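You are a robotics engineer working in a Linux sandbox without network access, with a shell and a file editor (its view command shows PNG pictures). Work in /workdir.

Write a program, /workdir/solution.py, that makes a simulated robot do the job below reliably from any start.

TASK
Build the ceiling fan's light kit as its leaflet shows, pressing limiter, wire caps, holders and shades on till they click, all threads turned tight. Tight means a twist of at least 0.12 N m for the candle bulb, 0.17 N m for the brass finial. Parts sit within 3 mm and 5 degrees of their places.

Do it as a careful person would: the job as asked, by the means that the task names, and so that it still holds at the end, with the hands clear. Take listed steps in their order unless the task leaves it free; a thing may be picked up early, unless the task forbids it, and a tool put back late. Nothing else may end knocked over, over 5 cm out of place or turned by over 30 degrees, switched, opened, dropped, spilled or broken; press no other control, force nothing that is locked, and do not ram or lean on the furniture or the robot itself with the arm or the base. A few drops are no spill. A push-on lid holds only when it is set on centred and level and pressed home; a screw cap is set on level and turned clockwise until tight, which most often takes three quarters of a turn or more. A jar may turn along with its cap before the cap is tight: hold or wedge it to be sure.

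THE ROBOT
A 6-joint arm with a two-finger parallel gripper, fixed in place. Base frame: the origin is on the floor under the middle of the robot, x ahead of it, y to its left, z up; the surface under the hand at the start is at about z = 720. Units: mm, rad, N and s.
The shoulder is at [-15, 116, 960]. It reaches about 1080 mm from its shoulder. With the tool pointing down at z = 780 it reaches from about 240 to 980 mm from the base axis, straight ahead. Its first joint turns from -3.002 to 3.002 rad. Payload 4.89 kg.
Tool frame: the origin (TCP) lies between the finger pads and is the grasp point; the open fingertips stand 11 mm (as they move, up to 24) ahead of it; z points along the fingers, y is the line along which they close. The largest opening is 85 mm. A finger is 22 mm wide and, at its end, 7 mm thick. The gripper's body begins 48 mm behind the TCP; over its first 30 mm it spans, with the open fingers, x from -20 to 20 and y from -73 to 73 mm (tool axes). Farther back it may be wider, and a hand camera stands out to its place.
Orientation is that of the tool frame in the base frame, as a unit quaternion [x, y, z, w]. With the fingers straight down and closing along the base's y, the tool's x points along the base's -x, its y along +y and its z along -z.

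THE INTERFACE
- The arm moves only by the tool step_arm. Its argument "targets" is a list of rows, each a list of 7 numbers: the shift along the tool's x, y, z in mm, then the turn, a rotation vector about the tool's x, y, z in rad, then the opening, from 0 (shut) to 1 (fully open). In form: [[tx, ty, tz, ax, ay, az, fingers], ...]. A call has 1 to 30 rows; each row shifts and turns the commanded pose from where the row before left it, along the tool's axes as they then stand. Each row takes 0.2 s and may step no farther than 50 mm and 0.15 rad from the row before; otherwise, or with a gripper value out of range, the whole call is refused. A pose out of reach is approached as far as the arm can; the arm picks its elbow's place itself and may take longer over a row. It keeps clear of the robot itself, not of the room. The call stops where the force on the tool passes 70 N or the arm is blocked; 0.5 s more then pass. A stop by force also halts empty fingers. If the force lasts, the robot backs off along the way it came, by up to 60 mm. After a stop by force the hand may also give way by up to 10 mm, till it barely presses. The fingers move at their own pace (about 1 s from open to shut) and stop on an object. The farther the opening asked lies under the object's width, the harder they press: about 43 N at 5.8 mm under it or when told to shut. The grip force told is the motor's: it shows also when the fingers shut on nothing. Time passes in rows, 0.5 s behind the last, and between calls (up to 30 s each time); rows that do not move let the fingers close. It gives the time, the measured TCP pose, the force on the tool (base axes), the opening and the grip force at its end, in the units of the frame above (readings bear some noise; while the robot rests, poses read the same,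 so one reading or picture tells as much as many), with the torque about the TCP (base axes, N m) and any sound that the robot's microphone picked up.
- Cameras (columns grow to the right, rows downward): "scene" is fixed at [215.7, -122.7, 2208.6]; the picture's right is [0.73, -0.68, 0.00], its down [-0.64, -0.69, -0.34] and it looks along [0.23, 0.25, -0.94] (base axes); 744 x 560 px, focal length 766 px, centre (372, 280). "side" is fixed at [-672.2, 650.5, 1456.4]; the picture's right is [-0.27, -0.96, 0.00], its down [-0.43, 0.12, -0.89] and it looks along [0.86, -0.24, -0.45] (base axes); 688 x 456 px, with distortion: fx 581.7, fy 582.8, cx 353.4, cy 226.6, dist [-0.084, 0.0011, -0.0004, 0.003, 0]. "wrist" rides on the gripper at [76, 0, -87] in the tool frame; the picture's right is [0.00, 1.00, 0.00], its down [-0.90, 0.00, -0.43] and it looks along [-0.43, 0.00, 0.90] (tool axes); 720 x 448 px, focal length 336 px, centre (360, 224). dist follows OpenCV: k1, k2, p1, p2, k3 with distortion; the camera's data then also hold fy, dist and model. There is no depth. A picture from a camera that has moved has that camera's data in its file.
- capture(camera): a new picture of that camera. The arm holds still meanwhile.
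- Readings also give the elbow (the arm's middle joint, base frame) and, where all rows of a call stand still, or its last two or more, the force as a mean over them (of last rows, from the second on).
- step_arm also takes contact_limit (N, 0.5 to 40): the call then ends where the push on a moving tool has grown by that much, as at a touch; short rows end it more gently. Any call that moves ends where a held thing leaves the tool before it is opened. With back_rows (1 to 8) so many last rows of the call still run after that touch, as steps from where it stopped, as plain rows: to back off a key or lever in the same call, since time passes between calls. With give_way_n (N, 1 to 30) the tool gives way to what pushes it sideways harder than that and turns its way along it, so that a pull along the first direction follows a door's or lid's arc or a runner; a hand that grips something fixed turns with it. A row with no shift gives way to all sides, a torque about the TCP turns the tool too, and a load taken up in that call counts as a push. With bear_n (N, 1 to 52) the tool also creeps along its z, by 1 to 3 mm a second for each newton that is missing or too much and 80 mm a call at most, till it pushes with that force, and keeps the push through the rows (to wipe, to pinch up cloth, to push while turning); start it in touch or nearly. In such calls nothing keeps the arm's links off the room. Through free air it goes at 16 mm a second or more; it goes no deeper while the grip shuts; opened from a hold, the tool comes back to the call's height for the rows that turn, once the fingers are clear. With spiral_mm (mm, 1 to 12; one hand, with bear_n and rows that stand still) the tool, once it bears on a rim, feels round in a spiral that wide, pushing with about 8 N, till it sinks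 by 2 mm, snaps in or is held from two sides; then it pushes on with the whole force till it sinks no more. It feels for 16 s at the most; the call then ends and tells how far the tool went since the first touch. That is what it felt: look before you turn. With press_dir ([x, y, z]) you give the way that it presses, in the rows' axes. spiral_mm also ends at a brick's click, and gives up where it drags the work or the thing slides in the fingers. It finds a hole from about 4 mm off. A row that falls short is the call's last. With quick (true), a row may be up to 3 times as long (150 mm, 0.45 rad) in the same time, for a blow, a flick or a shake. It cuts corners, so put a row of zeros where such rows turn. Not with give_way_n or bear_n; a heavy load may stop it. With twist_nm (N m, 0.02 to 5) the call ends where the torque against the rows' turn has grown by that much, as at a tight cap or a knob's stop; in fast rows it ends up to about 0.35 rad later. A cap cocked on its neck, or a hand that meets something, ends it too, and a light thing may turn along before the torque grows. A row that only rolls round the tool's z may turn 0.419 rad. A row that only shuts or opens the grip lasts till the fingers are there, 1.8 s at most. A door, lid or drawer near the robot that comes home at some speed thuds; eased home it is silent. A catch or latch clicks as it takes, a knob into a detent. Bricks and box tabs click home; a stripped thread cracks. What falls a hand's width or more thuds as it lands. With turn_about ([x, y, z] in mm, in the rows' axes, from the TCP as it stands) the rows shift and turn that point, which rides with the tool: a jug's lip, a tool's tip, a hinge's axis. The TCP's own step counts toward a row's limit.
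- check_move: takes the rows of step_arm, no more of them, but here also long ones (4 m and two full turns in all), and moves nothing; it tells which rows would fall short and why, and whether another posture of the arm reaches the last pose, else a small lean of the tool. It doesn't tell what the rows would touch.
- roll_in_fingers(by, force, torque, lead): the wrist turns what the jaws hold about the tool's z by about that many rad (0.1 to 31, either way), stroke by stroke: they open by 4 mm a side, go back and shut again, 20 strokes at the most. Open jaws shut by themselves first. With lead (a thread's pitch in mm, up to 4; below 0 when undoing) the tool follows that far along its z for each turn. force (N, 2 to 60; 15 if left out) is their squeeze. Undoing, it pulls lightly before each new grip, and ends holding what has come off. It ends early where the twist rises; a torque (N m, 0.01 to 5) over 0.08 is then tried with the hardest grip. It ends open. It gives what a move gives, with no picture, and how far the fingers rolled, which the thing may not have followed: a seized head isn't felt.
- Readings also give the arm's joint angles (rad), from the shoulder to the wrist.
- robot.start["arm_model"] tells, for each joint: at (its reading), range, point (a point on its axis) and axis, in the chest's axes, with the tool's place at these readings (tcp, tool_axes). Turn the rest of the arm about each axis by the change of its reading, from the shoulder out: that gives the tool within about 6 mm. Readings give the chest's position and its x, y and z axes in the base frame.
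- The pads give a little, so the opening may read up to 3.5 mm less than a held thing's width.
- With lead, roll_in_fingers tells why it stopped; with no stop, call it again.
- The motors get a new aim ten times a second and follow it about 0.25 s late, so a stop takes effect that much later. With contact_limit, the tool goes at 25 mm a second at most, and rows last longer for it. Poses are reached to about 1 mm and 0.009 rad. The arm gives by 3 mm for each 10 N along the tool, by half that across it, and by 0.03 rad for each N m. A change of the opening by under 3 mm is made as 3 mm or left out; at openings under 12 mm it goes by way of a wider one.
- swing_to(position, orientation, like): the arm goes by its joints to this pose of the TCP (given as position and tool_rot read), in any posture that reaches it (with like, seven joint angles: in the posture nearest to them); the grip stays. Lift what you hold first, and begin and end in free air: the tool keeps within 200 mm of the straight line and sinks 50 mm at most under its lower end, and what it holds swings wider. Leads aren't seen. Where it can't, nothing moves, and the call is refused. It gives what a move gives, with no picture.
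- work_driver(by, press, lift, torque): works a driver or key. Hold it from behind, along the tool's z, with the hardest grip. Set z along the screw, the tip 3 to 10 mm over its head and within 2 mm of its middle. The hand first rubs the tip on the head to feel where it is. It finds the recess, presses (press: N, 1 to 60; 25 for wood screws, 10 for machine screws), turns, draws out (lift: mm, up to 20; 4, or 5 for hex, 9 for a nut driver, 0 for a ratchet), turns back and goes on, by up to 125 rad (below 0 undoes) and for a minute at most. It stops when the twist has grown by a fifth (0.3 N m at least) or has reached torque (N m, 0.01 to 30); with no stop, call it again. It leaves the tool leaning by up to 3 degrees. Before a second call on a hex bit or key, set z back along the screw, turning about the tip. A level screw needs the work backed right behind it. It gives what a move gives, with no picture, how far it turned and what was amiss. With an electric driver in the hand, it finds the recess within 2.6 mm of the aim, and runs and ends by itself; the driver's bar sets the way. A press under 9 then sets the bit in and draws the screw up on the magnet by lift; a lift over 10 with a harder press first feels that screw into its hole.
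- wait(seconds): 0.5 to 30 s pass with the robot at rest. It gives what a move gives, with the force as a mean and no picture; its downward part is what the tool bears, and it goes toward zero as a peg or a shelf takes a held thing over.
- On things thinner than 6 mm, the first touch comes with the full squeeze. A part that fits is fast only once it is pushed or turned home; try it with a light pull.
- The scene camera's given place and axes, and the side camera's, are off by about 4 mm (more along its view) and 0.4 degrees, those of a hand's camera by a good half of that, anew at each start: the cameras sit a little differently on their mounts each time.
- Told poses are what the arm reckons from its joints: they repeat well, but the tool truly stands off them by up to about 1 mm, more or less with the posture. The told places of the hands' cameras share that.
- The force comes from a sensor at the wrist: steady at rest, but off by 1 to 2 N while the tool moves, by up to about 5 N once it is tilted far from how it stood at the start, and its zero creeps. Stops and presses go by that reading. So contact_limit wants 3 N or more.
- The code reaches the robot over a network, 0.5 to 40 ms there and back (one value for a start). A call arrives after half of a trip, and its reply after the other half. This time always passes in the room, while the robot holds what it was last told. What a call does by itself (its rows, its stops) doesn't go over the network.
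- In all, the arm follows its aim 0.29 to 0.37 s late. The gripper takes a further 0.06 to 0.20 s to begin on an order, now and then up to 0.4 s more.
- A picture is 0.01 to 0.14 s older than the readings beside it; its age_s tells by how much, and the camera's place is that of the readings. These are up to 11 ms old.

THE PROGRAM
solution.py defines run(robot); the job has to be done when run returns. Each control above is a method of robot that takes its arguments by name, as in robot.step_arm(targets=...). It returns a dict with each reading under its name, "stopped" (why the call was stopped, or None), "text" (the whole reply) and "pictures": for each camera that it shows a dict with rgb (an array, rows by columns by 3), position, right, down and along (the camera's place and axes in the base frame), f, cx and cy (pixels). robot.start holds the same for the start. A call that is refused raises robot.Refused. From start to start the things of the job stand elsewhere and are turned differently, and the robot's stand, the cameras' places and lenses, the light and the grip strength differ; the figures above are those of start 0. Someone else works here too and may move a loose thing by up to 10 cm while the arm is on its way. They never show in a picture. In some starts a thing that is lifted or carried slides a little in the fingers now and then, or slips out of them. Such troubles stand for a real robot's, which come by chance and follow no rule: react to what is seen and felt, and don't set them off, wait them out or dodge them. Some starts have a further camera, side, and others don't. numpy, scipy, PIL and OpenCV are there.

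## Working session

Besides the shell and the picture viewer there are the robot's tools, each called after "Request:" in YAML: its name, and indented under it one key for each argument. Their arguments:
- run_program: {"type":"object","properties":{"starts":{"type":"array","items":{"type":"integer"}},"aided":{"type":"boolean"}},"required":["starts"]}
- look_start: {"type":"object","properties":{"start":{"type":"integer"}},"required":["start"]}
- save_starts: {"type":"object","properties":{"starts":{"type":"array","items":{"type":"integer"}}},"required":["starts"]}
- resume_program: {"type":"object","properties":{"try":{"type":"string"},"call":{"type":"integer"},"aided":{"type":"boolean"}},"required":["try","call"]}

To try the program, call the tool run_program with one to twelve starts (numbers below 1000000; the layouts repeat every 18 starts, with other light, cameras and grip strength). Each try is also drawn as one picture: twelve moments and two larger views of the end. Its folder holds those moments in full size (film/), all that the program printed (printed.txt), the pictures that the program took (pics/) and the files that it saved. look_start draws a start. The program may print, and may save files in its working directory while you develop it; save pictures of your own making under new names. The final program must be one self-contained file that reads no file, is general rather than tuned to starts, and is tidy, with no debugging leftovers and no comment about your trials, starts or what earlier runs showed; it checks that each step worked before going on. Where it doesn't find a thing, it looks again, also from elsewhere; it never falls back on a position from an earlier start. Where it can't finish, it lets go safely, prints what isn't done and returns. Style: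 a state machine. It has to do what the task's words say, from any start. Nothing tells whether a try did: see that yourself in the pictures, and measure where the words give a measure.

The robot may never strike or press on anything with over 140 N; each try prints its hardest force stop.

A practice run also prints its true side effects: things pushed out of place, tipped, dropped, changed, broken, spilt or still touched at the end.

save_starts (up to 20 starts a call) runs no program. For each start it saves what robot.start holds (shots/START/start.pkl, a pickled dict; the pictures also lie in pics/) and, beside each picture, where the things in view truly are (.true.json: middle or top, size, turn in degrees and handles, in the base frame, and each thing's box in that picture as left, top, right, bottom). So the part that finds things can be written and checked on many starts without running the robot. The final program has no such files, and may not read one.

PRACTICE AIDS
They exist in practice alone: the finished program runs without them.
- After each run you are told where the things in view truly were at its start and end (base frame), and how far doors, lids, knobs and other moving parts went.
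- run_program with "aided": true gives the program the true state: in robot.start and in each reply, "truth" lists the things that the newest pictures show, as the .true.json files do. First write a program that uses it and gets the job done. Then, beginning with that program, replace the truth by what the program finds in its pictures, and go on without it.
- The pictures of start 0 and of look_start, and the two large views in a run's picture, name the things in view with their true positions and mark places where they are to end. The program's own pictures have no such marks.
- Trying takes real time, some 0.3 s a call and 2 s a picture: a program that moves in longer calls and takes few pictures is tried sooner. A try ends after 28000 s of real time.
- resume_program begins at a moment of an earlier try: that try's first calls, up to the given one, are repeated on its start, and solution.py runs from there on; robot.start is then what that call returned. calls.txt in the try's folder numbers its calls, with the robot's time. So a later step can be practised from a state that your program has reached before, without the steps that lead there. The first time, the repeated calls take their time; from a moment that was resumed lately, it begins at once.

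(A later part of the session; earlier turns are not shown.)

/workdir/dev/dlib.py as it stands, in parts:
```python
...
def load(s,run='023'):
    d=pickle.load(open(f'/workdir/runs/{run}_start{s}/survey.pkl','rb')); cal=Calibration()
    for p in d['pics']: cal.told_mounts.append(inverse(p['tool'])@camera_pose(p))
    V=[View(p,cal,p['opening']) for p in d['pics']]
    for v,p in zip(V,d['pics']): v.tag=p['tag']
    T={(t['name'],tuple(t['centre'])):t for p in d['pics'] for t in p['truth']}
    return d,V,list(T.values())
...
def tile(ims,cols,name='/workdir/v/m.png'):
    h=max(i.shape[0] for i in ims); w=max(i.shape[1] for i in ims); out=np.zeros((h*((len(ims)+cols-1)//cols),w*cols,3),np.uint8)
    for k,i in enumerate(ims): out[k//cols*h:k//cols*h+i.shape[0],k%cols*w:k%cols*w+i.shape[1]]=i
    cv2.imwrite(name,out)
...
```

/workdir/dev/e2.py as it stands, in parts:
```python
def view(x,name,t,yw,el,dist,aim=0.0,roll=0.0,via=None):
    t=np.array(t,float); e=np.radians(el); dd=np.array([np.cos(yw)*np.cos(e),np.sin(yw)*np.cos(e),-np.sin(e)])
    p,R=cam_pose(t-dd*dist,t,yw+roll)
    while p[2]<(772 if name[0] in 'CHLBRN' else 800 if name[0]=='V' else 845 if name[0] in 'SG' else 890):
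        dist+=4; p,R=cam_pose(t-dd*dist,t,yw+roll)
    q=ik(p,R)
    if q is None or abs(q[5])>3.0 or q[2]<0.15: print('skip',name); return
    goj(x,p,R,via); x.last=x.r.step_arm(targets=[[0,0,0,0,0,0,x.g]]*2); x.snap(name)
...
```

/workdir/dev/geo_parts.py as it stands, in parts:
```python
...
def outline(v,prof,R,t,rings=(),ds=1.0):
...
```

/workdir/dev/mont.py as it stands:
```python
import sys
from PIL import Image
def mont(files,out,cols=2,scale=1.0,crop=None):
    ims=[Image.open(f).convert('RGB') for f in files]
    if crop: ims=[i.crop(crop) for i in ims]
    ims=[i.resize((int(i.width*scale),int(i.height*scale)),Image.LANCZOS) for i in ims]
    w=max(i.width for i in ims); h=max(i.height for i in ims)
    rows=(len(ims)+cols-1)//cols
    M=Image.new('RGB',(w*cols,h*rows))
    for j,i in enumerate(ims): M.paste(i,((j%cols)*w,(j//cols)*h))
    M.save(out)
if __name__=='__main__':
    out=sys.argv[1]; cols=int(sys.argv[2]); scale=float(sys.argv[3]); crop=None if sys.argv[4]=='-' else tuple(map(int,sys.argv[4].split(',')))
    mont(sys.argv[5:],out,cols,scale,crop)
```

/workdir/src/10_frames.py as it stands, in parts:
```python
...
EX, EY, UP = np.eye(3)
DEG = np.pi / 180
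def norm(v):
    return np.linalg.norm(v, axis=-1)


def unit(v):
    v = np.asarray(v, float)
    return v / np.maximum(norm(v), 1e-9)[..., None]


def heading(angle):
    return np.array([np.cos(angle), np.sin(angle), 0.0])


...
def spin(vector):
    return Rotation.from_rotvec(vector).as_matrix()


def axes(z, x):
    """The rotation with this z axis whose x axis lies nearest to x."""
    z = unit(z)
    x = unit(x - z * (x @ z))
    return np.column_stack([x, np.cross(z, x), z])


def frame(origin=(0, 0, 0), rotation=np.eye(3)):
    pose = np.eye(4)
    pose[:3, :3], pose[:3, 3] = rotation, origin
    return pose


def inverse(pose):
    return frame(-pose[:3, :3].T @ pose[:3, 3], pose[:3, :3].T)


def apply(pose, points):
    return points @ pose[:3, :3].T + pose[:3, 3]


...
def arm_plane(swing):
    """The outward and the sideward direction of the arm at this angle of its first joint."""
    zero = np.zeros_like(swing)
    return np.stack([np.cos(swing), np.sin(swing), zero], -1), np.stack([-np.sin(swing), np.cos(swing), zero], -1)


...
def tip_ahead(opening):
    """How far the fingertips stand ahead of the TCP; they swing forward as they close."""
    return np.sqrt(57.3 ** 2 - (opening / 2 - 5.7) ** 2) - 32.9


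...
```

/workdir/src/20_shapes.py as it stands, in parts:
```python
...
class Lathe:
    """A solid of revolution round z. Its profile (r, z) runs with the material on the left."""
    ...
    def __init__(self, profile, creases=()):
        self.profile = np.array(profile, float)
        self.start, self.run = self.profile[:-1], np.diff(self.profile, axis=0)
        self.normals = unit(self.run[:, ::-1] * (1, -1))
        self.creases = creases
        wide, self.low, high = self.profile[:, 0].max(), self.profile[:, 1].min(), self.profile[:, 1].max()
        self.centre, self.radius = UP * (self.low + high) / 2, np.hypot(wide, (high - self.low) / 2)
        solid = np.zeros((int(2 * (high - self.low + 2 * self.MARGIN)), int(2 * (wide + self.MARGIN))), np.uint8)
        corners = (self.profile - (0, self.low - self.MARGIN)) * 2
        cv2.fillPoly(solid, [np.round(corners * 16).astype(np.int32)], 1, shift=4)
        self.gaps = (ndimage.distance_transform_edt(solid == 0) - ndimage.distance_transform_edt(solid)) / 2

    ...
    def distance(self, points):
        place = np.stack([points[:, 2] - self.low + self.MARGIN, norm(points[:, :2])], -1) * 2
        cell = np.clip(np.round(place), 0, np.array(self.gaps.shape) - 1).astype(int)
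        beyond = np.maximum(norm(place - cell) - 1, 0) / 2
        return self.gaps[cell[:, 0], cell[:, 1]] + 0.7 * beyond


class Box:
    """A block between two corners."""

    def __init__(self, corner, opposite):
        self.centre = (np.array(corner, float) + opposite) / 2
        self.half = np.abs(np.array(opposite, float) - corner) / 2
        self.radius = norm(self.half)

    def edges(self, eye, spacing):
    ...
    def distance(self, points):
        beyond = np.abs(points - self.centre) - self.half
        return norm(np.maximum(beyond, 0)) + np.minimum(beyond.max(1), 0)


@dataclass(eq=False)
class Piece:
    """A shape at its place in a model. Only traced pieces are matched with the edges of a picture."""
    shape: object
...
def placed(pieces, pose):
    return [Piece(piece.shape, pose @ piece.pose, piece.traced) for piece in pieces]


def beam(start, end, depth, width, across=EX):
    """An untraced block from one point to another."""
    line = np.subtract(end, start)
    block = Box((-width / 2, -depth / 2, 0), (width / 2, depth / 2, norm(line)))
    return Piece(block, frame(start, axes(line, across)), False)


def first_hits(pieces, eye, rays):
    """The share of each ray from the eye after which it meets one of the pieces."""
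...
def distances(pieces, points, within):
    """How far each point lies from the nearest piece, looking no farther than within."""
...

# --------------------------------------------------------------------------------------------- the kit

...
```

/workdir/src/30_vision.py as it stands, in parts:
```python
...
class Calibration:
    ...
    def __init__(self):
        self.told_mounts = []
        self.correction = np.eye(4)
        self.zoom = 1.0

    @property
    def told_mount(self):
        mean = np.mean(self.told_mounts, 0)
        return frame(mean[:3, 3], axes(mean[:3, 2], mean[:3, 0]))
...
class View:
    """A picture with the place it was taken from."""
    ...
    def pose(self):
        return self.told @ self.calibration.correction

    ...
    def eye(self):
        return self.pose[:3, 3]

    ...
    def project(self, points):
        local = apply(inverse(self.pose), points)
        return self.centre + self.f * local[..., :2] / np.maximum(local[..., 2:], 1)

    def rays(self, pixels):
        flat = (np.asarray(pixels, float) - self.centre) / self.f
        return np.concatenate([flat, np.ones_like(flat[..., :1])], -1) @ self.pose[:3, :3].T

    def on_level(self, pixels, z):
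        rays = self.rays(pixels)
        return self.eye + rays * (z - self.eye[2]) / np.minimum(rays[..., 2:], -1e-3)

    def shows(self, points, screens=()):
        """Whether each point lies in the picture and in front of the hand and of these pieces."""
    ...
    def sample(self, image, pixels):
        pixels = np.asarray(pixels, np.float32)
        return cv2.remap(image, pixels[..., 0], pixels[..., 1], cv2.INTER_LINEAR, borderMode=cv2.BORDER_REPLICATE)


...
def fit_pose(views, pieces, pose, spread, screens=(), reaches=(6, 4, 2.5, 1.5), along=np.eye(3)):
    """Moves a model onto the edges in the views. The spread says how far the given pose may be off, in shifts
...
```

View /workdir/v/m.png

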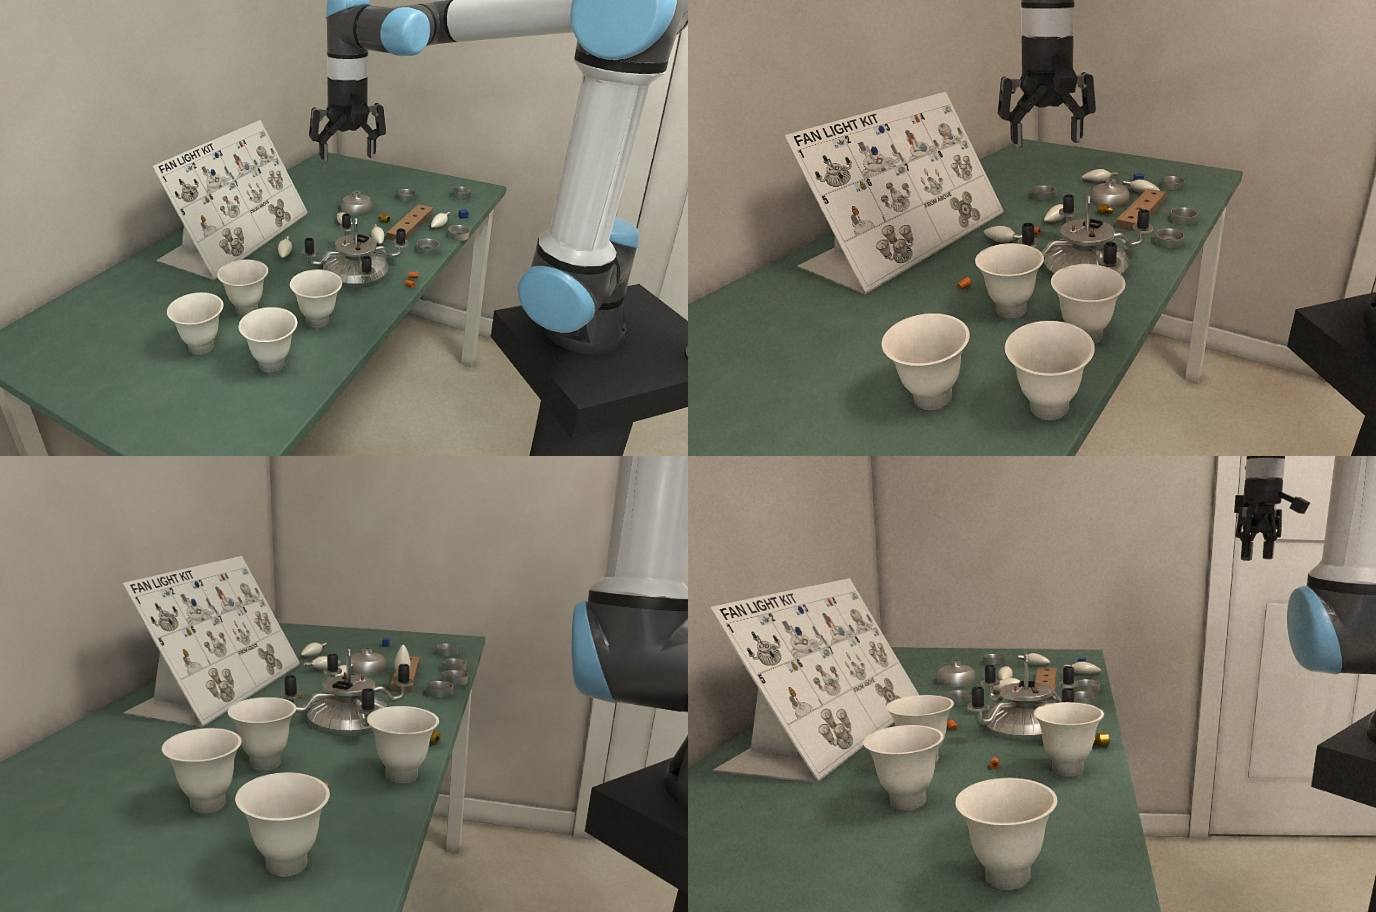

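```bash
cd /workdir
cat > dev/t6.py <<'E'
exec(open('dev/dlib.py').read())
import collections
CAL=pickle.load(open('dev/cals.pkl','rb')); C=collections.Counter()
for s in range(1,10):
    d,V,T=load(s)
    for t in T: C[(t['name'],t['tilt'],t['centre'][2],tuple(t['size']))]+=1
for k in sorted(C): print(k,C[k])
E
python3 dev/t6.py; python3 dev/mont.py v/m.png 3 1 180,0,540,330 $(ls runs/006_start0/*.png runs/009_start0/*.png runs/014_start0/*.png runs/015_start0/*.png runs/019_start0/*.png | grep -v try | head -0) 2>/dev/null; ls runs/006_start0 runs/009_start0 runs/014_start0 runs/015_start0 runs/019_start0 runs/021_start0 runs/004_start0 | grep -v pkl | tr '\n' ' '
```

```text
('candle bulb', 94, 736.0, (35.0, 35.0, 95.0)) 1
('candle bulb', 95, 738.0, (35.0, 35.0, 95.0)) 35
('fan light fitter', 0, 791.0, (196.0, 196.0, 142.0)) 9
('glass shade', 0, 768.0, (108.0, 108.0, 96.0)) 36
('hub cover', 0, 747.0, (94.0, 94.0, 54.0)) 9
('shade holder', 0, 730.0, (59.0, 59.0, 20.0)) 36
('wire cap', 96, 727.0, (15.0, 15.0, 22.0)) 18
runs/004_start0: B00.png B01.png B02.png B03.png B04.png C00.png C01.png C02.png C03.png C04.png F00.png F01.png F02.png F03.png F04.png F05.png F06.png F07.png F08.png F09.png F10.png F11.png F12.png F13.png F14.png F15.png F16.png F17.png F18.png F19.png F20.png F21.png F22.png F23.png G00.png G01.png G02.png G03.png G04.png H00.png H01.png H02.png H03.png H04.png L00.png L01.png L02.png L03.png N00.png N01.png N02.png N03.png N04.png R00.png R01.png R02.png R03.png R04.png S00.png S01.png S02.png S03.png S04.png V01.png V02.png V03.png V04.png calls.txt film film.png pics printed.txt solution.py  runs/006_start0: calls.txt capdone.png capfree.png capheld.png capheld0.png capon.png capover.png cappre.png cappress.png capput.png film film.png limdone.png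 limheld.png limover.png pics printed.txt solution.py  runs/009_start0: calls.txt covdone.png covheld.png covover.png film film.png finfree.png finfree_s.png finheld.png finheld0.png finon.png finover.png finput.png pics printed.txt solution.py  runs/014_start0: calls.txt film film.png holdone.png holheld.png holon.png holover.png pics printed.txt solution.py  runs/015_start0: bulbfree.png bulbheld.png bulbon.png bulbover.png bulbpre.png calls.txt film film.png pics printed.txt solution.py  runs/019_start0: calls.txt film film.png pics printed.txt shdone.png shheld.png shmid.png shon.png shover.png shpressed.png solution.py  runs/021_start0: calls.txt film film.png pics printed.txt shdone.png shpressed.png solution.py 
```

```bash
cd /workdir && cat > dev/t6.py <<'E'
exec(open('dev/dlib.py').read())
# scatter of log chroma relative to table for survey pixels on the table
ims=[]
for s in range(1,10):
    d,V,T=load(s); A=[]
    for v in V:
        if v.tag!='survey': continue
        px=np.stack(np.meshgrid(np.arange(0,720,2),np.arange(0,448,2)),-1).reshape(-1,2); P=v.on_level(px,720)
        c=d['rect']; u=(P[:,:2]-c[0])@np.linalg.inv(np.array([c[1]-c[0],c[3]-c[0]])); ok=((u>0.01)&(u<0.99)).all(1)&np.isinf(first_hits(v.hand,v.eye,v.rays(px)))
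        L=np.log(v.smooth[px[ok,1],px[ok,0]]+6); A.append(np.c_[L[:,0]-L[:,1],L[:,2]-L[:,1],L[:,1]])
    A=np.concatenate(A); m=np.median(A,0); print(s,m); A-=m
    H=np.histogram2d(A[:,1],A[:,0],bins=(300,200),range=((-1.7,1.3),(-.6,1.4)))[0]
    im=cv2.applyColorMap(np.clip(np.log(H+1)*45,0,255).astype(np.uint8),cv2.COLORMAP_INFERNO)
    for x in (-.5,0,.5,1): cv2.line(im,(int((x+.6)*100),0),(int((x+.6)*100),300),(90,90,90))
    for y in (-1.5,-1,-.5,0,.5,1): cv2.line(im,(0,int((y+1.7)*100)),(200,int((y+1.7)*100)),(90,90,90))
    ims.append(im)
tile(ims,5)
E
python3 dev/t6.py
```

```text
1 [-0.11 -0.2   4.6 ]
2 [-0.12 -0.19  4.55]
3 [-0.1  -0.18  4.39]
4 [-0.12 -0.17  4.56]
5 [-0.12 -0.13  4.64]
6 [-0.1  -0.19  4.69]
7 [-0.1  -0.2   4.52]
8 [-0.09 -0.18  4.64]
9 [-0.08 -0.22  4.58]
```

View /workdir/v/m.png

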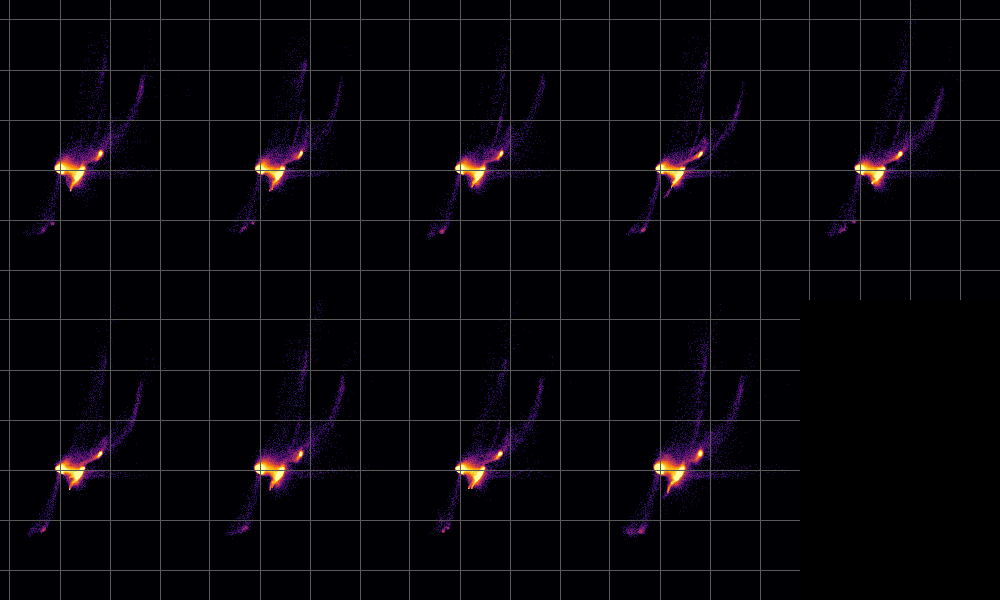

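```bash
cd /workdir && python3 - <<'E'
s=open('src/20_shapes.py').read()
i=s.index('# --------------------------------------------------------------------------------------------- the kit')
head=s[:i].rstrip()+'\n'
head=head.replace('''        return self.gaps[cell[:, 0], cell[:, 1]] + 0.7 * beyond
''','''        return self.gaps[cell[:, 0], cell[:, 1]] + 0.7 * beyond

    def skin(self, spacing):
        """Points all over the surface."""
        rings = []
        for start, run in zip(self.start, self.run):
            for r, z in np.linspace(start, start + run, int(norm(run) / spacing) + 1, endpoint=False):
                turn = np.linspace(0, 2 * np.pi, int(2 * np.pi * r / spacing) + 1, endpoint=False)
                rings.append(arm_plane(turn)[0] * r + UP * z)
        return np.concatenate(rings)
''')
head=head.replace('''        return norm(np.maximum(beyond, 0)) + np.minimum(beyond.max(1), 0)
''','''        return norm(np.maximum(beyond, 0)) + np.minimum(beyond.max(1), 0)

    def skin(self, spacing):
        grid = np.array(list(itertools.product(*(np.linspace(-1, 1, int(2 * half / spacing) + 2) for half in self.half))))
        return self.centre + grid[np.abs(grid).max(1) == 1] * self.half
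''')
head=head.replace('''def beam(start''','''def skin(pieces, spacing):
    return np.concatenate([apply(piece.pose, piece.shape.skin(spacing)) for piece in pieces])


def beam(start''')
open('src/20_shapes.py','w').write(head)
E
cat > src/25_kit.py <<'E'


# --------------------------------------------------------------------------------------------- the kit

def turned(profile, *creases):
    return [Piece(Lathe(profile, creases))]


def lying(tilt, middle, height):
    """The pose of a part on its side, whose axis passes over the origin at this height."""
    rotation = spin(EY * tilt * DEG)
    return frame(UP * height - rotation[:, 2] * middle, rotation)


SOCKETS = [np.array([x, y, 0.0]) for x, y in ((79.2, 79.2), (-79.2, 79.2), (-79.2, -79.2), (79.2, -79.2))]
POSTS = [np.array([-20.0, y, 0.0]) for y in (-19, 19)]
RACK_HOLES = [EX * x for x in (-81, -27, 27, 81)]


def fitter_model():
    base = Lathe([(0, 0), (78, 0), (78, 9), (70, 24), (55, 37), (38, 45), (38, 66), (0, 66)])
    pieces = [Piece(base, traced=False)]
    pieces += turned([(0, 70.5), (49.4, 70.5), (49.4, 73.5), (0, 73.5)], 2)
    pieces += turned([(0, 73.5), (4, 73.5), (4, 141.5), (3, 142.5), (0, 142.5)])
    for corner, opposite in (((13, -15), (15.1, 15)), ((34.9, -15), (37, 15)),
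                             ((15.1, -15), (34.9, -12.9)), ((15.1, 12.9), (34.9, 15))):
        pieces.append(Piece(Box((*corner, 73.5), (*opposite, 79.3))))
    post = turned([(0, 73.5), (5.9, 73.5), (5.9, 75.3), (2.2, 75.3), (2.2, 86.5), (0, 86.5)], 2)
    socket = turned([(0, 62.5), (19, 62.5), (19, 65.5), (10.86, 65.5), (10.86, 95.7), (9.6, 97.7), (7.65, 97.7),
                     (7.65, 82), (0, 82)], 2, 3, 6)
    for place in POSTS:
        pieces += placed(post, frame(place))
    for place in SOCKETS:
        pieces += placed(socket, frame(place))
        course = [unit(place) * r + UP * z for r, z in ((38, 56), (62, 56), (88, 34), (108, 38), (112, 62))]
        pieces += [beam(a, b, 12, 11, np.cross(UP, place)) for a, b in zip(course, course[1:])]
    return pieces


def rack_model():
    hole = turned([(6.6, 20), (6.6, 19.9), (6.7, 19.9), (6.7, 20), (6.6, 20)], 0)
    return [Piece(Box((-105, -24, 0), (105, 24, 20)))] + [placed(hole, frame(place))[0] for place in RACK_HOLES]


def leaflet_model():
    return [Piece(Box((-210, -1, 0), (210, 1, 297)), frame((0, -92, 3), spin(-EX * 32 * DEG))),
            Piece(Box((-210, -95, 0), (210, 95, 3)), traced=False),
            Piece(Box((-170, 25, 0), (170, 45, 170)), traced=False)]


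@dataclass(eq=False)
class Kind:
    """A kind of thing. It is sought by its colour and its section at one level, turned in so many steps; each find
    is then tried in all its rests and so many ways round."""
    name: str
    count: int
    pieces: list
    colour: str
    level: float
    steps: int = 1
    ways: int = 1
    rests: tuple = (np.eye(4),)


LEAFLET = Kind("leaflet", 1, leaflet_model(), "pale", 2, steps=72, ways=2)
FITTER = Kind("fitter", 1, fitter_model(), "pale", 64, steps=60, ways=4)
RACK = Kind("rack", 1, rack_model(), "wood", 15, steps=48)
LIMITER = Kind("limiter", 1, [Piece(Box((-9, -12, 0), (9, 12, 20)))], "blue", 10, ways=7)
CAP = Kind("wire cap", 2, turned([(0, 11), (3.9, 11), (3.9, 0), (7.6, 0), (6.1, 21.5), (0, 21.5)], 2, 3, 4),
           "orange", 7, ways=10, rests=(lying(96.5, 11, 6.8),))
COVER = Kind("cover", 1, turned([(47, 0), (41, 32), (12, 44), (12, 54), (4.67, 54), (4.67, 43), (39, 30), (44.5, 0),
                                 (47, 0)], 0, 1, 3, 4), "pale", 16)
FINIAL = Kind("finial", 1, turned([(0, 15), (5.2, 15), (5.2, 0), (8.2, 0), (12.05, 2.83), (12.05, 18.07), (5.8, 21.54),
                                   (8.1, 28.15), (2.93, 34.5), (0, 34.5)], 2, 4, 5, 7, 8),
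              "brass", 12, ways=10, rests=(lying(90, 14, 12),))
HOLDER = Kind("holder", 4, turned([(11.57, 0), (29.5, 0), (29.05, 20), (27.3, 20), (27.3, 4), (11.57, 4), (11.57, 0)],
                                  1, 2, 3, 5), "pale", 12)
BULB = Kind("bulb", 4, turned([(0, -2.5), (5.3, 0), (5.3, 18.95), (7.19, 18.95), (16.12, 34.87), (17.51, 46.38),
                               (16.51, 58.37), (11.94, 74.59), (5.95, 87.46), (2, 92.4), (0, 92.4)]),
            "pale", 17, steps=24, ways=2, rests=(lying(94.9, 46.4, 17.1),))
SHADE = Kind("shade", 4, turned([(20.7, 0), (24.6, 0), (24.6, 12), (26, 19), (36, 36.6), (39, 48), (47, 89), (54, 96),
                                 (49.85, 96), (43, 89), (35, 48), (32, 37.5), (22, 19.5), (20.7, 12), (20.7, 0)],
                                0, 1, 7, 8), "pale", 93)
KINDS = (LEAFLET, FITTER, SHADE, RACK, COVER, HOLDER, BULB, FINIAL, CAP, LIMITER)


def finger_model(opening):
    """The fingers and the palm in the tool frame."""
    tip, half = tip_ahead(opening), opening / 2
    knuckle = (0, 55 + opening * 0.1, -63 - opening * 0.28)
    finger = [Piece(Box((-11.5, half + 0.3, tip - 39), (11.5, half + 8, tip + 0.5)), traced=False),
              Piece(Box((-9, half + 6, tip - 40), (9, half + 15, tip - 4)), traced=False),
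              beam((0, half + 6, tip - 30), (0, half + 22, tip - 56), 22, 30),
              beam((0, half + 6, tip - 37), (0, 13, -78), 17, 41),
              beam((0, half + 25, tip - 48), knuckle, 18, 30)]
    palm = Piece(Box((-21, -35, -80), (21, 35, -47)), traced=False)
    return finger + placed(finger, frame(rotation=spin(UP * np.pi))) + [palm]
E
cat > src/35_search.py <<'E'


# ---------------------------------------------------------------------------------------------- search

TABLE_HEIGHT = 720.0
TINTS = (("table", 0, 0), ("pale", 0.19, 0.04), ("wood", 0.41, -0.17), ("orange", 0.7, -0.55), ("brass", 0.36, -0.7),
         ("blue", -0.15, 0.5))


def chroma(rgb):
    """Red and blue against green, on a scale that does not depend on the brightness."""
    logs = np.log(rgb + 6)
    return logs[..., ::2] - logs[..., 1:2]


class Table:
    """The green table top. Its frame lies in the middle, with x along its length and y towards the back."""

    def __init__(self, view):
        red, blue = np.moveaxis(chroma(cv2.GaussianBlur(view.smooth, (0, 0), 1.3)), 2, 0)
        green = -red - blue / 2
        green = np.clip((green - np.percentile(green, 10)) * 250, 0, 255).astype(np.uint8)
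        top = cv2.threshold(green, 0, 1, cv2.THRESH_OTSU)[1] > 0
        patches = ndimage.label(ndimage.binary_opening(top & (blue < np.median(blue[top]) + 0.12), np.ones((5, 5))))[0]
        sizes = np.bincount(patches[patches > 0])
        pixels = np.argwhere(sizes[patches] > 0.15 * sizes.max())[:, ::-1]
        centre, size, angle = cv2.minAreaRect(view.on_level(pixels, TABLE_HEIGHT)[:, :2].astype(np.float32))
        back = heading((angle + 90 * (size[0] > size[1])) * DEG)
        self.pose = frame((*centre, TABLE_HEIGHT), axes(UP, np.cross(back * np.sign(back[:2] @ centre), UP)))
        self.half = np.sort(size)[::-1] / 2

    @property
    def height(self):
        return self.pose[2, 3]

    def inset(self, points):
        """How far inside the outline the points lie."""
        return (self.half - np.abs(apply(inverse(self.pose), points)[..., :2])).min(-1)

    def grid(self, cell, level=0.0):
        x, y = np.meshgrid(*(np.arange(-half, half, cell) for half in self.half))
        return apply(self.pose, np.stack([x, y, np.full_like(x, level)], -1))


class Patches:
    """The colours of a view on a coarse grid, without those that the hand and the known things account for."""

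    CELL = 2

    def __init__(self, view, table, known):
        self.view = view
        self.pixels = np.stack(np.meshgrid(*(np.arange(0, size, self.CELL) for size in view.size)), -1)
        self.rays = view.rays(self.pixels)
        tints = chroma(view.smooth[::self.CELL, ::self.CELL]) - view.calibration.table_tint
        self.colours = norm(tints[..., None, :] - np.array([tint[1:] for tint in TINTS], np.float32)).argmin(-1)
        self.open = ~ndimage.binary_dilation(self.covered(view.hand), iterations=2)
        self.open &= (table.inset(view.on_level(self.pixels, table.height + 10)) > 0) \
            | (table.inset(view.on_level(self.pixels, table.height + 100)) > 50)
        self.free = self.open.copy()
        self.account_for(known)

    def coloured(self, name):
        return self.colours == [tint[0] for tint in TINTS].index(name)

    def covered(self, pieces):
        cover = np.zeros(self.colours.shape, bool)
        for piece in pieces:
            corners = piece.shape.centre + piece.shape.half * np.array(list(itertools.product((-1, 1), repeat=3)))
            cells = self.view.project(apply(piece.pose, corners))[:, ::-1] / self.CELL
            low, high = np.clip([cells.min(0), cells.max(0) + 1], 0, cover.shape).astype(int)
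            window = slice(low[0], high[0]), slice(low[1], high[1])
            hits = first_hits([piece], self.view.eye, self.rays[window].reshape(-1, 3))
            cover[window] |= np.isfinite(hits).reshape(high - low)
        return cover

    def account_for(self, pieces):
        self.free &= ~ndimage.binary_dilation(self.covered(pieces), iterations=2)

    def votes(self, colour, points):
        """Whether each point is seen in this colour, and whether the table is seen through it."""
        cells = (self.view.project(points) / self.CELL).astype(np.float32)
        images = self.coloured(colour) & self.free, self.coloured("table") & self.free
        return [cv2.remap(image.astype(np.float32), cells, None, cv2.INTER_LINEAR) for image in images]


def section(kind, angle, cell):
    """A template that weighs the inside of the kind's section against a band round it."""
    pieces = placed(kind.pieces, frame(rotation=spin(UP * angle)) @ kind.rests[0])
    reach = int(norm(skin(pieces, 40)[:, :2]).max() / cell) + 6
    x, y = np.meshgrid(*[np.arange(-reach, reach + 1) * cell] * 2)
    gaps = distances(pieces, np.column_stack([x.ravel(), y.ravel(), np.full(x.size, kind.level)]), cell).reshape(x.shape)
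    inside = ndimage.binary_fill_holes(gaps < cell / 2)
    band = ndimage.binary_dilation(inside, iterations=4) & ~inside
    return (inside / inside.sum() - band / band.sum()).astype(np.float32)


def likely_places(kind, patches, table):
    """Poses on the table at which the colours in the views suggest a thing of this kind, the likeliest first."""
    cell = 6.0 if kind is LEAFLET else 3.0
    grid = table.grid(cell, kind.level)
    seen, through = np.sum([patch.votes(kind.colour, grid) for patch in patches], 0)
    evidence = (seen - 2 * through) / (seen + 2 * through + 0.05)
    angles = np.arange(kind.steps) * 2 * np.pi / kind.steps
    scores = np.array([cv2.filter2D(evidence, -1, section(kind, angle, cell), borderType=cv2.BORDER_CONSTANT)
                       for angle in angles])
    best = scores.max(0)
    peaks = np.argwhere((best == ndimage.maximum_filter(best, 7)) & (best > 0.5))
    peaks = sorted(map(tuple, peaks), key=lambda peak: -best[peak])
    return [(best[peak], frame(grid[peak] - UP * kind.level, table.pose[:3, :3] @ spin(UP * angles[scores[:, peak[0], peak[1]].argmax()])))
            for peak in peaks]
E
python3 - <<'E'
s=open('/workdir/src/20_shapes.py').read()
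s=s.replace('''        self.centre, self.radius = UP * (self.low + high) / 2, np.hypot(wide, (high - self.low) / 2)
''','''        self.centre, self.half = UP * (self.low + high) / 2, np.array([wide, wide, (high - self.low) / 2])
        self.radius = norm(self.half[1:])
''')
open('/workdir/src/20_shapes.py','w').write(s)
s=open('/workdir/src/30_vision.py').read()
s=s.replace('''        self.zoom = 1.0

    @property
    def told_mount''','''        self.zoom = 1.0
        self.table_tint = np.zeros(2, np.float32)

    @property
    def told_mount''')
open('/workdir/src/30_vision.py','w').write(s)
E
cat >> dev/dlib.py <<'E'
NAMES={'fan light fitter':FITTER,'hub cover':COVER,'shade holder':HOLDER,'candle bulb':BULB,'glass shade':SHADE,'wire cap':CAP}
def loadcal(s):
    d,V,T=load(s); c=V[0].calibration; c.correction,c.zoom,P=pickle.load(open('/workdir/dev/cals.pkl','rb'))[s]
    table=Table(View(d['scene'])); table.pose[2,3]=P[2,3]
    A=[]
    for v in V[:10]:
        g=table.grid(20).reshape(-1,3); g=g[v.shows(g)]; A.append(chroma(v.sample(v.smooth,v.project(g)[None])[0]))
    c.table_tint=np.median(np.concatenate(A),0)
    return d,V,T,table,P
E
cat > dev/t7.py <<'E'
exec(open('dev/dlib.py').read())
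for s in map(int,sys.argv[1:]):
    d,V,T,table,P=loadcal(s); t0=time.time(); PP=[Patches(v,table,[]) for v in V if v.tag=='survey']; print(s,table.half,'patches',round(time.time()-t0,1))
    for k in KINDS:
        t0=time.time(); L=likely_places(k,PP,table); tr=np.array([t['centre'][:2] for t in T if NAMES[t['name']] is k]).reshape(-1,2)
        print(' ',k.name,round(time.time()-t0,1),len(L),[(round(float(b),2),int(norm(tr-p[:2,3]).min()) if len(tr) else None) for b,p in L[:k.count+3]])
        for b,p in L[:k.count]:
            for q in PP: q.account_for(placed(k.pieces,p@k.rests[0]))
E
python3 dev/t7.py 1 3 5
```

```text
1 [696.5  357.51] patches 0.4
  leaflet 0.3 8 [(1.15, None), (0.64, None), (0.64, None), (0.59, None)]
  fitter 0.9 10 [(0.92, 0), (0.69, 211), (0.62, 62), (0.6, 414)]
  shade 0.1 8 [(1.53, 1), (1.49, 0), (1.45, 1), (1.4, 1), (0.64, 34), (0.58, 917), (0.53, 829)]
  rack 0.4 1 [(1.71, None)]
  cover 0.0 11 [(1.38, 1), (0.74, 233), (0.73, 245), (0.72, 139)]
  holder 0.0 12 [(1.48, 4), (1.4, 5), (1.4, 3), (1.32, 3), (1.07, 300), (1.06, 251), (1.02, 211)]
  bulb 0.2 87 [(1.63, 1), (1.61, 0), (1.61, 4), (1.53, 2), (0.7, 419), (0.69, 102), (0.66, 231)]
  finial 0.0 1 [(1.4, None)]
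  wire cap 0.0 12 [(1.27, 1), (1.21, 1), (0.77, 143), (0.68, 463), (0.62, 294)]
  limiter 0.0 16 [(1.35, None), (0.74, None), (0.73, None), (0.64, None)]
3 [697.93 360.64] patches 0.4
  leaflet 0.3 8 [(1.09, None), (0.64, None), (0.62, None), (0.6, None)]
  fitter 0.8 11 [(1.06, 0), (0.6, 224), (0.6, 45), (0.59, 31)]
  shade 0.0 9 [(1.5, 0), (1.48, 1), (1.43, 0), (1.43, 0), (0.63, 814), (0.57, 311), (0.56, 548)]
  rack 0.4 1 [(1.69, None)]
  cover 0.0 14 [(1.49, 1), (0.76, 448), (0.75, 376), (0.73, 402)]
  holder 0.0 12 [(1.5, 2), (1.43, 3), (1.39, 2), (1.36, 1), (1.12, 96), (1.05, 146), (1.01, 262)]
  bulb 0.2 64 [(1.59, 2), (1.55, 1), (1.55, 4), (1.48, 0), (0.8, 550), (0.8, 476), (0.76, 377)]
  finial 0.0 4 [(1.06, None), (0.56, None), (0.54, None), (0.5, None)]
  wire cap 0.0 14 [(1.58, 1), (1.14, 2), (0.67, 258), (0.67, 426), (0.63, 274)]
  limiter 0.0 24 [(1.5, None), (0.74, None), (0.73, None), (0.68, None)]
5 [699.83 360.07] patches 0.3
  leaflet 0.3 12 [(1.07, None), (0.74, None), (0.62, None), (0.61, None)]
  fitter 0.9 14 [(1.02, 2), (0.6, 410), (0.6, 34), (0.59, 262)]
  shade 0.0 10 [(1.47, 0), (1.41, 1), (1.41, 2), (1.37, 3), (0.64, 239), (0.59, 435), (0.57, 598)]
  rack 0.4 2 [(1.64, None), (0.51, None)]
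  cover 0.0 12 [(1.46, 2), (0.74, 155), (0.74, 438), (0.74, 439)]
  holder 0.0 12 [(1.53, 1), (1.46, 6), (1.43, 4), (1.42, 2), (1.11, 209), (1.09, 116), (1.08, 286)]
  bulb 0.2 68 [(1.65, 0), (1.62, 2), (1.52, 3), (1.47, 1), (0.77, 951), (0.76, 697), (0.76, 613)]
  finial 0.0 4 [(1.26, None), (0.54, None), (0.52, None), (0.5, None)]
  wire cap 0.0 13 [(1.68, 3), (1.43, 2), (0.7, 555), (0.67, 255), (0.58, 168)]
  limiter 0.0 19 [(1.37, None), (0.72, None), (0.66, None), (0.63, None)]
```

```bash
cd /workdir && python3 - <<'E'
s=open('src/35_search.py').read()
i=s.index('def section(kind')
s=s[:i]+'''def template(pieces, level, cell):
    """Weighs the outline from above, of all that is over this level, against a band round it."""
    reach = int(norm(skin(pieces, 40)[:, :2]).max() / cell) + 6
    x, y = np.meshgrid(*[np.arange(-reach, reach + 1) * cell] * 2)
    rays = np.column_stack([x.ravel(), y.ravel(), np.full(x.size, -5000.0)])
    inside = ndimage.binary_fill_holes((first_hits(pieces, UP * (level + 5000), rays) < 1).reshape(x.shape))
    band = ndimage.binary_dilation(inside, iterations=4) & ~inside
    return (inside / inside.sum() - 0.5 * band / band.sum()).astype(np.float32)


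def likely_places(kind, pieces, patches, table):
    """Poses on the table at which the colours in the views suggest a thing of this kind, the likeliest first."""
    cell = 6.0 if kind is LEAFLET else 3.0
    grid = table.grid(cell, kind.level)
    seen, through = np.sum([patch.votes(kind.colour, grid) for patch in patches], 0)
    evidence = (seen - 2 * through) / (seen + 2 * through + 0.05)
    if ndimage.uniform_filter(evidence, 3).max() < 0.4:
        return []
    shape = template(placed(pieces, kind.rests[0]), kind.level, cell)
    angles, middle = np.arange(kind.steps) * 360 / kind.steps, (len(shape) // 2,) * 2
    shapes = [cv2.warpAffine(shape, cv2.getRotationMatrix2D(middle, -angle, 1), shape.shape) for angle in angles]
    scores = np.array([cv2.filter2D(evidence, -1, shape, borderType=cv2.BORDER_CONSTANT) for shape in shapes])
    best, turns = scores.max(0), angles[scores.argmax(0)] * DEG
    peaks = map(tuple, np.argwhere((best == ndimage.maximum_filter(best, 7)) & (best > 0.55)))
    return [frame(grid[peak] - UP * kind.level, table.pose[:3, :3] @ spin(UP * turns[peak]))
            for peak in sorted(peaks, key=lambda peak: -best[peak])]
'''
s=s.replace('''    def votes(self''','''    def share(self, colour, pieces, screens):
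        """How much of what should show of these pieces has this colour."""
        cells = self.covered(pieces) & self.open
        if cells.any():
            rays = self.rays[cells]
            cells[cells] = first_hits(pieces, self.view.eye, rays) < first_hits(screens, self.view.eye, rays)
        return (self.coloured(colour) & cells).sum() / max(cells.sum(), 1)

    def votes(self''')
open('src/35_search.py','w').write(s)
E
cat > src/40_world.py <<'E'


# ----------------------------------------------------------------------------------------------- world

ON_TABLE = (8, 8, 0.7, 0.01, 0.01, 0.3)


@dataclass(eq=False)
class Thing:
    """A thing at its pose, with the parts mounted on it (each at a pose in its frame)."""
    kind: Kind
    pose: np.ndarray
    seen_from: float = np.inf
    parts: list = field(default_factory=list)

    @property
    def model(self):
        return self.kind.pieces + [piece for part in self.parts for piece in part.pieces]

    @property
    def pieces(self):
        return placed(self.model, self.pose)

    @property
    def middle(self):
        return apply(self.pose, self.kind.middle)


def exposure(view, thing, screens):
    """The share of the thing that is neither hidden nor out of the picture."""
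    return view.shows(apply(thing.pose, thing.kind.outline), screens).mean()


class World:
    """What is known of the table and the things on it."""

    def __init__(self, table):
        self.table = table
        self.things = []

    def all(self, kind):
        return [thing for thing in self.things if thing.kind is kind]

    def pieces(self, *without):
        return [piece for thing in self.things if thing not in without for piece in thing.pieces]

    def identify(self, thing, poses, patches):
        """The thing at the best of these poses after fitting it to the views, if they bear it out."""
        screens = self.pieces(thing)
        trial = Thing(thing.kind, poses[0], parts=thing.parts)
        merit = {patch: exposure(patch.view, trial, screens) ** 2 / norm(patch.view.eye - trial.middle) for patch in patches}
        patches = sorted(patches, key=merit.get, reverse=True)
        patches = [patch for patch in patches[:3] if merit[patch] > 0.4 * merit[patches[0]]]
        views = [patch.view for patch in patches]
        fits = [fit_pose(views, thing.model, pose, ON_TABLE, screens) for pose in poses]
        best = max(fits, key=lambda fit: fit.score)
        share = np.mean([patch.share(thing.kind.colour, placed(thing.model, best.pose), screens) for patch in patches] or [0])
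        return best, share, views
E
python3 - <<'E'
s=open('/workdir/src/25_kit.py').read()
s=s.replace('''    rests: tuple = (np.eye(4),)

''','''    rests: tuple = (np.eye(4),)

    def __post_init__(self):
        size = np.ptp(skin(self.pieces, 30), axis=0).max()
        self.outline = skin(self.pieces, size / 8)
        self.middle = (self.outline.min(0) + self.outline.max(0)) / 2

    def poses_at(self, place):
        return [place @ frame(rotation=spin(UP * 2 * np.pi * k / self.ways)) @ rest
                for rest in self.rests for k in range(self.ways)]

''')
open('/workdir/src/25_kit.py','w').write(s)
E
cat > dev/t7.py <<'E'
exec(open('dev/dlib.py').read())
OUT={}
for s in map(int,sys.argv[1:]):
    d,V,T,table,P=loadcal(s); t0=time.time(); PP=[Patches(v,table,[]) for v in V]; W=World(table); print(s)
    for k in KINDS:
        t0=time.time(); L=likely_places(k,k.pieces,PP,table); tr=np.array([t['centre'][:2] for t in T if NAMES[t['name']] is k]).reshape(-1,2); o=[]
        for i,p in enumerate(L[:k.count+1]):
            f,sh,vs=W.identify(Thing(k,p),k.poses_at(p),PP); th=Thing(k,f.pose)
            o.append(f"{f.score:.2f}/{sh:.2f}"+(f"/{norm(tr-th.middle[:2]).min():.1f}" if len(tr) else ''))
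            if i<k.count:
                W.things.append(th)
                for q in PP: q.account_for(th.pieces)
            else: o[-1]='X'+o[-1]
        print(' ',k.name,round(time.time()-t0,1),len(L),*o,end=';')
    print(); OUT[s]=[(t.kind.name,t.pose) for t in W.things]
pickle.dump(OUT,open('dev/worlds.pkl','wb'))
E
python3 dev/t7.py 1 2 3 4 5 6 7 8 9
```

```text
1
  leaflet 0.3 3 0.63/0.98 X0.23/0.94;  fitter 0.8 1 0.67/0.94/1.9;  shade 0.3 8 0.69/1.00/0.3 0.67/1.00/0.9 0.79/1.00/0.9 0.69/1.00/0.8 X0.07/0.54/921.0;  rack 0.4 1 0.79/0.96;  cover 0.1 1 0.69/0.91/0.6;  holder 0.1 0;  bulb 0.5 42 0.77/0.99/1.2 0.74/0.98/1.0 0.74/0.99/1.6 0.78/0.99/0.4 X0.18/0.69/324.6;  finial 0.2 1 0.62/0.89;  wire cap 0.3 2 0.65/0.89/0.6 0.61/0.90/0.9;  limiter 0.2 1 0.81/0.95;
2
  leaflet 0.3 1 0.86/0.98;  fitter 1.1 2 0.58/0.94/2.0 X0.14/0.49/205.0;  shade 0.3 4 0.66/1.00/1.2 0.70/1.00/0.4 0.62/1.00/0.9 0.71/1.00/0.9;  rack 0.3 1 0.64/0.98;  cover 0.1 1 0.63/0.88/1.7;  holder 0.0 0;  bulb 0.4 27 0.67/0.98/0.5 0.78/0.99/0.7 0.69/0.99/0.1 0.70/0.99/0.8 X0.09/0.72/469.3;  finial 0.2 1 0.51/0.90;  wire cap 0.3 2 0.58/0.81/1.0 0.56/0.82/1.0;  limiter 0.1 1 0.65/0.93;
3
  leaflet 0.3 4 0.55/0.98 X0.75/0.27;  fitter 1.1 4 0.66/0.94/2.6 X0.14/0.55/223.2;  shade 0.4 8 0.66/1.00/0.9 0.69/1.00/1.1 0.70/0.99/1.6 0.74/1.00/0.9 X0.07/0.56/507.9;  rack 0.4 1 0.85/0.98;  cover 0.1 1 0.68/0.79/1.1;  holder 0.1 0;  bulb 0.4 30 0.72/0.98/1.1 0.83/1.00/1.8 0.81/0.99/2.4 0.83/0.99/1.6 X0.13/0.92/481.5;  finial 0.2 1 0.26/0.74;  wire cap 0.3 2 0.66/0.88/1.2 0.65/0.80/1.6;  limiter 0.2 1 0.69/0.97;
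4
  leaflet 0.3 3 0.75/0.98 X0.21/0.41;  fitter 1.1 4 0.55/0.94/1.7 X0.09/0.55/292.2;  shade 0.3 11 0.66/0.99/0.7 0.57/1.00/1.3 0.60/1.00/2.0 0.61/0.99/2.4 X0.08/0.62/225.1;  rack 0.4 1 0.62/0.97;  cover 0.1 1 0.57/0.88/0.6;  holder 0.1 1 0.49/0.83/0.7;  bulb 0.5 39 0.72/0.99/1.0 0.70/0.97/1.0 0.62/0.98/1.0 0.66/1.00/0.8 X0.18/0.80/785.1;  finial 0.2 1 0.44/0.87;  wire cap 0.3 2 0.53/0.86/1.0 0.64/0.82/0.9;  limiter 0.2 1 0.60/0.94;
5
  leaflet 0.3 3 0.44/0.98 X0.18/0.49;  fitter 1.1 2 0.68/0.95/2.4 X0.09/0.49/398.5;  shade 0.3 12 0.64/1.00/0.8 0.66/1.00/0.6 0.66/1.00/0.2 0.69/0.99/0.3 X0.05/0.57/586.3;  rack 0.4 1 0.79/0.97;  cover 0.1 1 0.70/0.87/0.3;  holder 0.1 0;  bulb 0.4 41 0.79/0.97/1.0 0.71/0.98/0.9 0.75/0.99/0.5 0.75/0.98/0.6 X0.26/0.82/692.8;  finial 0.2 1 0.55/0.88;  wire cap 0.3 2 0.71/0.88/0.4 0.76/0.86/0.4;  limiter 0.2 1 0.71/0.96;
6
  leaflet 0.3 1 0.79/0.98;  fitter 0.9 6 0.52/0.93/2.6 X0.05/0.51/807.2;  shade 0.3 22 0.60/1.00/0.5 0.61/1.00/0.9 0.54/1.00/0.7 0.60/1.00/1.3 X0.06/0.62/872.3;  rack 0.4 1 0.57/0.98;  cover 0.1 1 0.51/0.88/0.3;  holder 0.1 2 0.50/0.87/0.7 0.48/0.92/1.4;  bulb 0.4 43 0.69/1.00/1.4 0.66/0.99/1.5 0.72/1.00/0.5 0.61/0.98/0.6 X0.18/0.94/361.9;  finial 0.2 1 0.50/0.86;  wire cap 0.3 2 0.60/0.87/0.7 0.54/0.89/0.7;  limiter 0.2 1 0.70/0.95;
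7
  leaflet 0.3 3 0.63/0.99 X0.21/0.58;  fitter 1.0 5 0.66/0.94/2.0 X0.09/0.59/230.4;  shade 0.3 9 0.65/1.00/1.0 0.73/1.00/1.0 0.69/0.99/2.3 0.77/1.00/1.9 X0.06/0.74/926.8;  rack 0.4 1 0.83/0.98;  cover 0.1 1 0.74/0.90/2.2;  holder 0.1 0;  bulb 0.4 35 0.84/0.98/1.0 0.69/0.98/2.1 0.78/0.99/2.4 0.81/0.99/2.5 X0.18/0.80/424.6;  finial 0.2 1 0.57/0.92;  wire cap 0.3 2 0.68/0.84/1.9 0.67/0.91/1.6;  limiter 0.1 1 0.73/0.96;
8
  leaflet 0.3 1 0.68/0.99;  fitter 0.8 1 0.67/0.95/0.8;  shade 0.3 7 0.68/1.00/1.2 0.65/1.00/1.2 0.70/1.00/1.6 0.65/1.00/0.9 X0.05/0.69/890.6;  rack 0.4 1 0.73/0.97;  cover 0.1 1 0.67/0.85/1.2;  holder 0.1 0;  bulb 0.4 31 0.72/0.99/1.1 0.72/0.99/1.7 0.69/0.99/0.8 0.71/0.99/1.5 X0.12/1.00/498.8;  finial 0.2 1 0.56/0.86;  wire cap 0.3 2 0.54/0.84/2.6 0.66/0.89/1.0;  limiter 0.2 1 0.70/0.96;
9
  leaflet 0.3 7 0.49/0.98 X0.09/0.35;  fitter 0.9 2 0.66/0.93/2.7 X0.05/0.54/797.0;  shade 0.3 15 0.68/0.99/0.4 0.78/1.00/1.2 0.76/1.00/0.9 0.73/1.00/0.9 X0.04/0.72/565.6;  rack 0.4 1 0.86/0.98;  cover 0.1 1 0.71/0.86/0.8;  holder 0.1 0;  bulb 0.4 45 0.78/0.97/1.2 0.79/0.99/0.5 0.78/0.97/1.6 0.80/0.98/1.4 X0.30/0.97/441.0;  finial 0.2 1 0.60/0.91;  wire cap 0.3 2 0.69/0.89/0.9 0.69/0.89/1.0;  limiter 0.2 1 0.75/0.97;
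```

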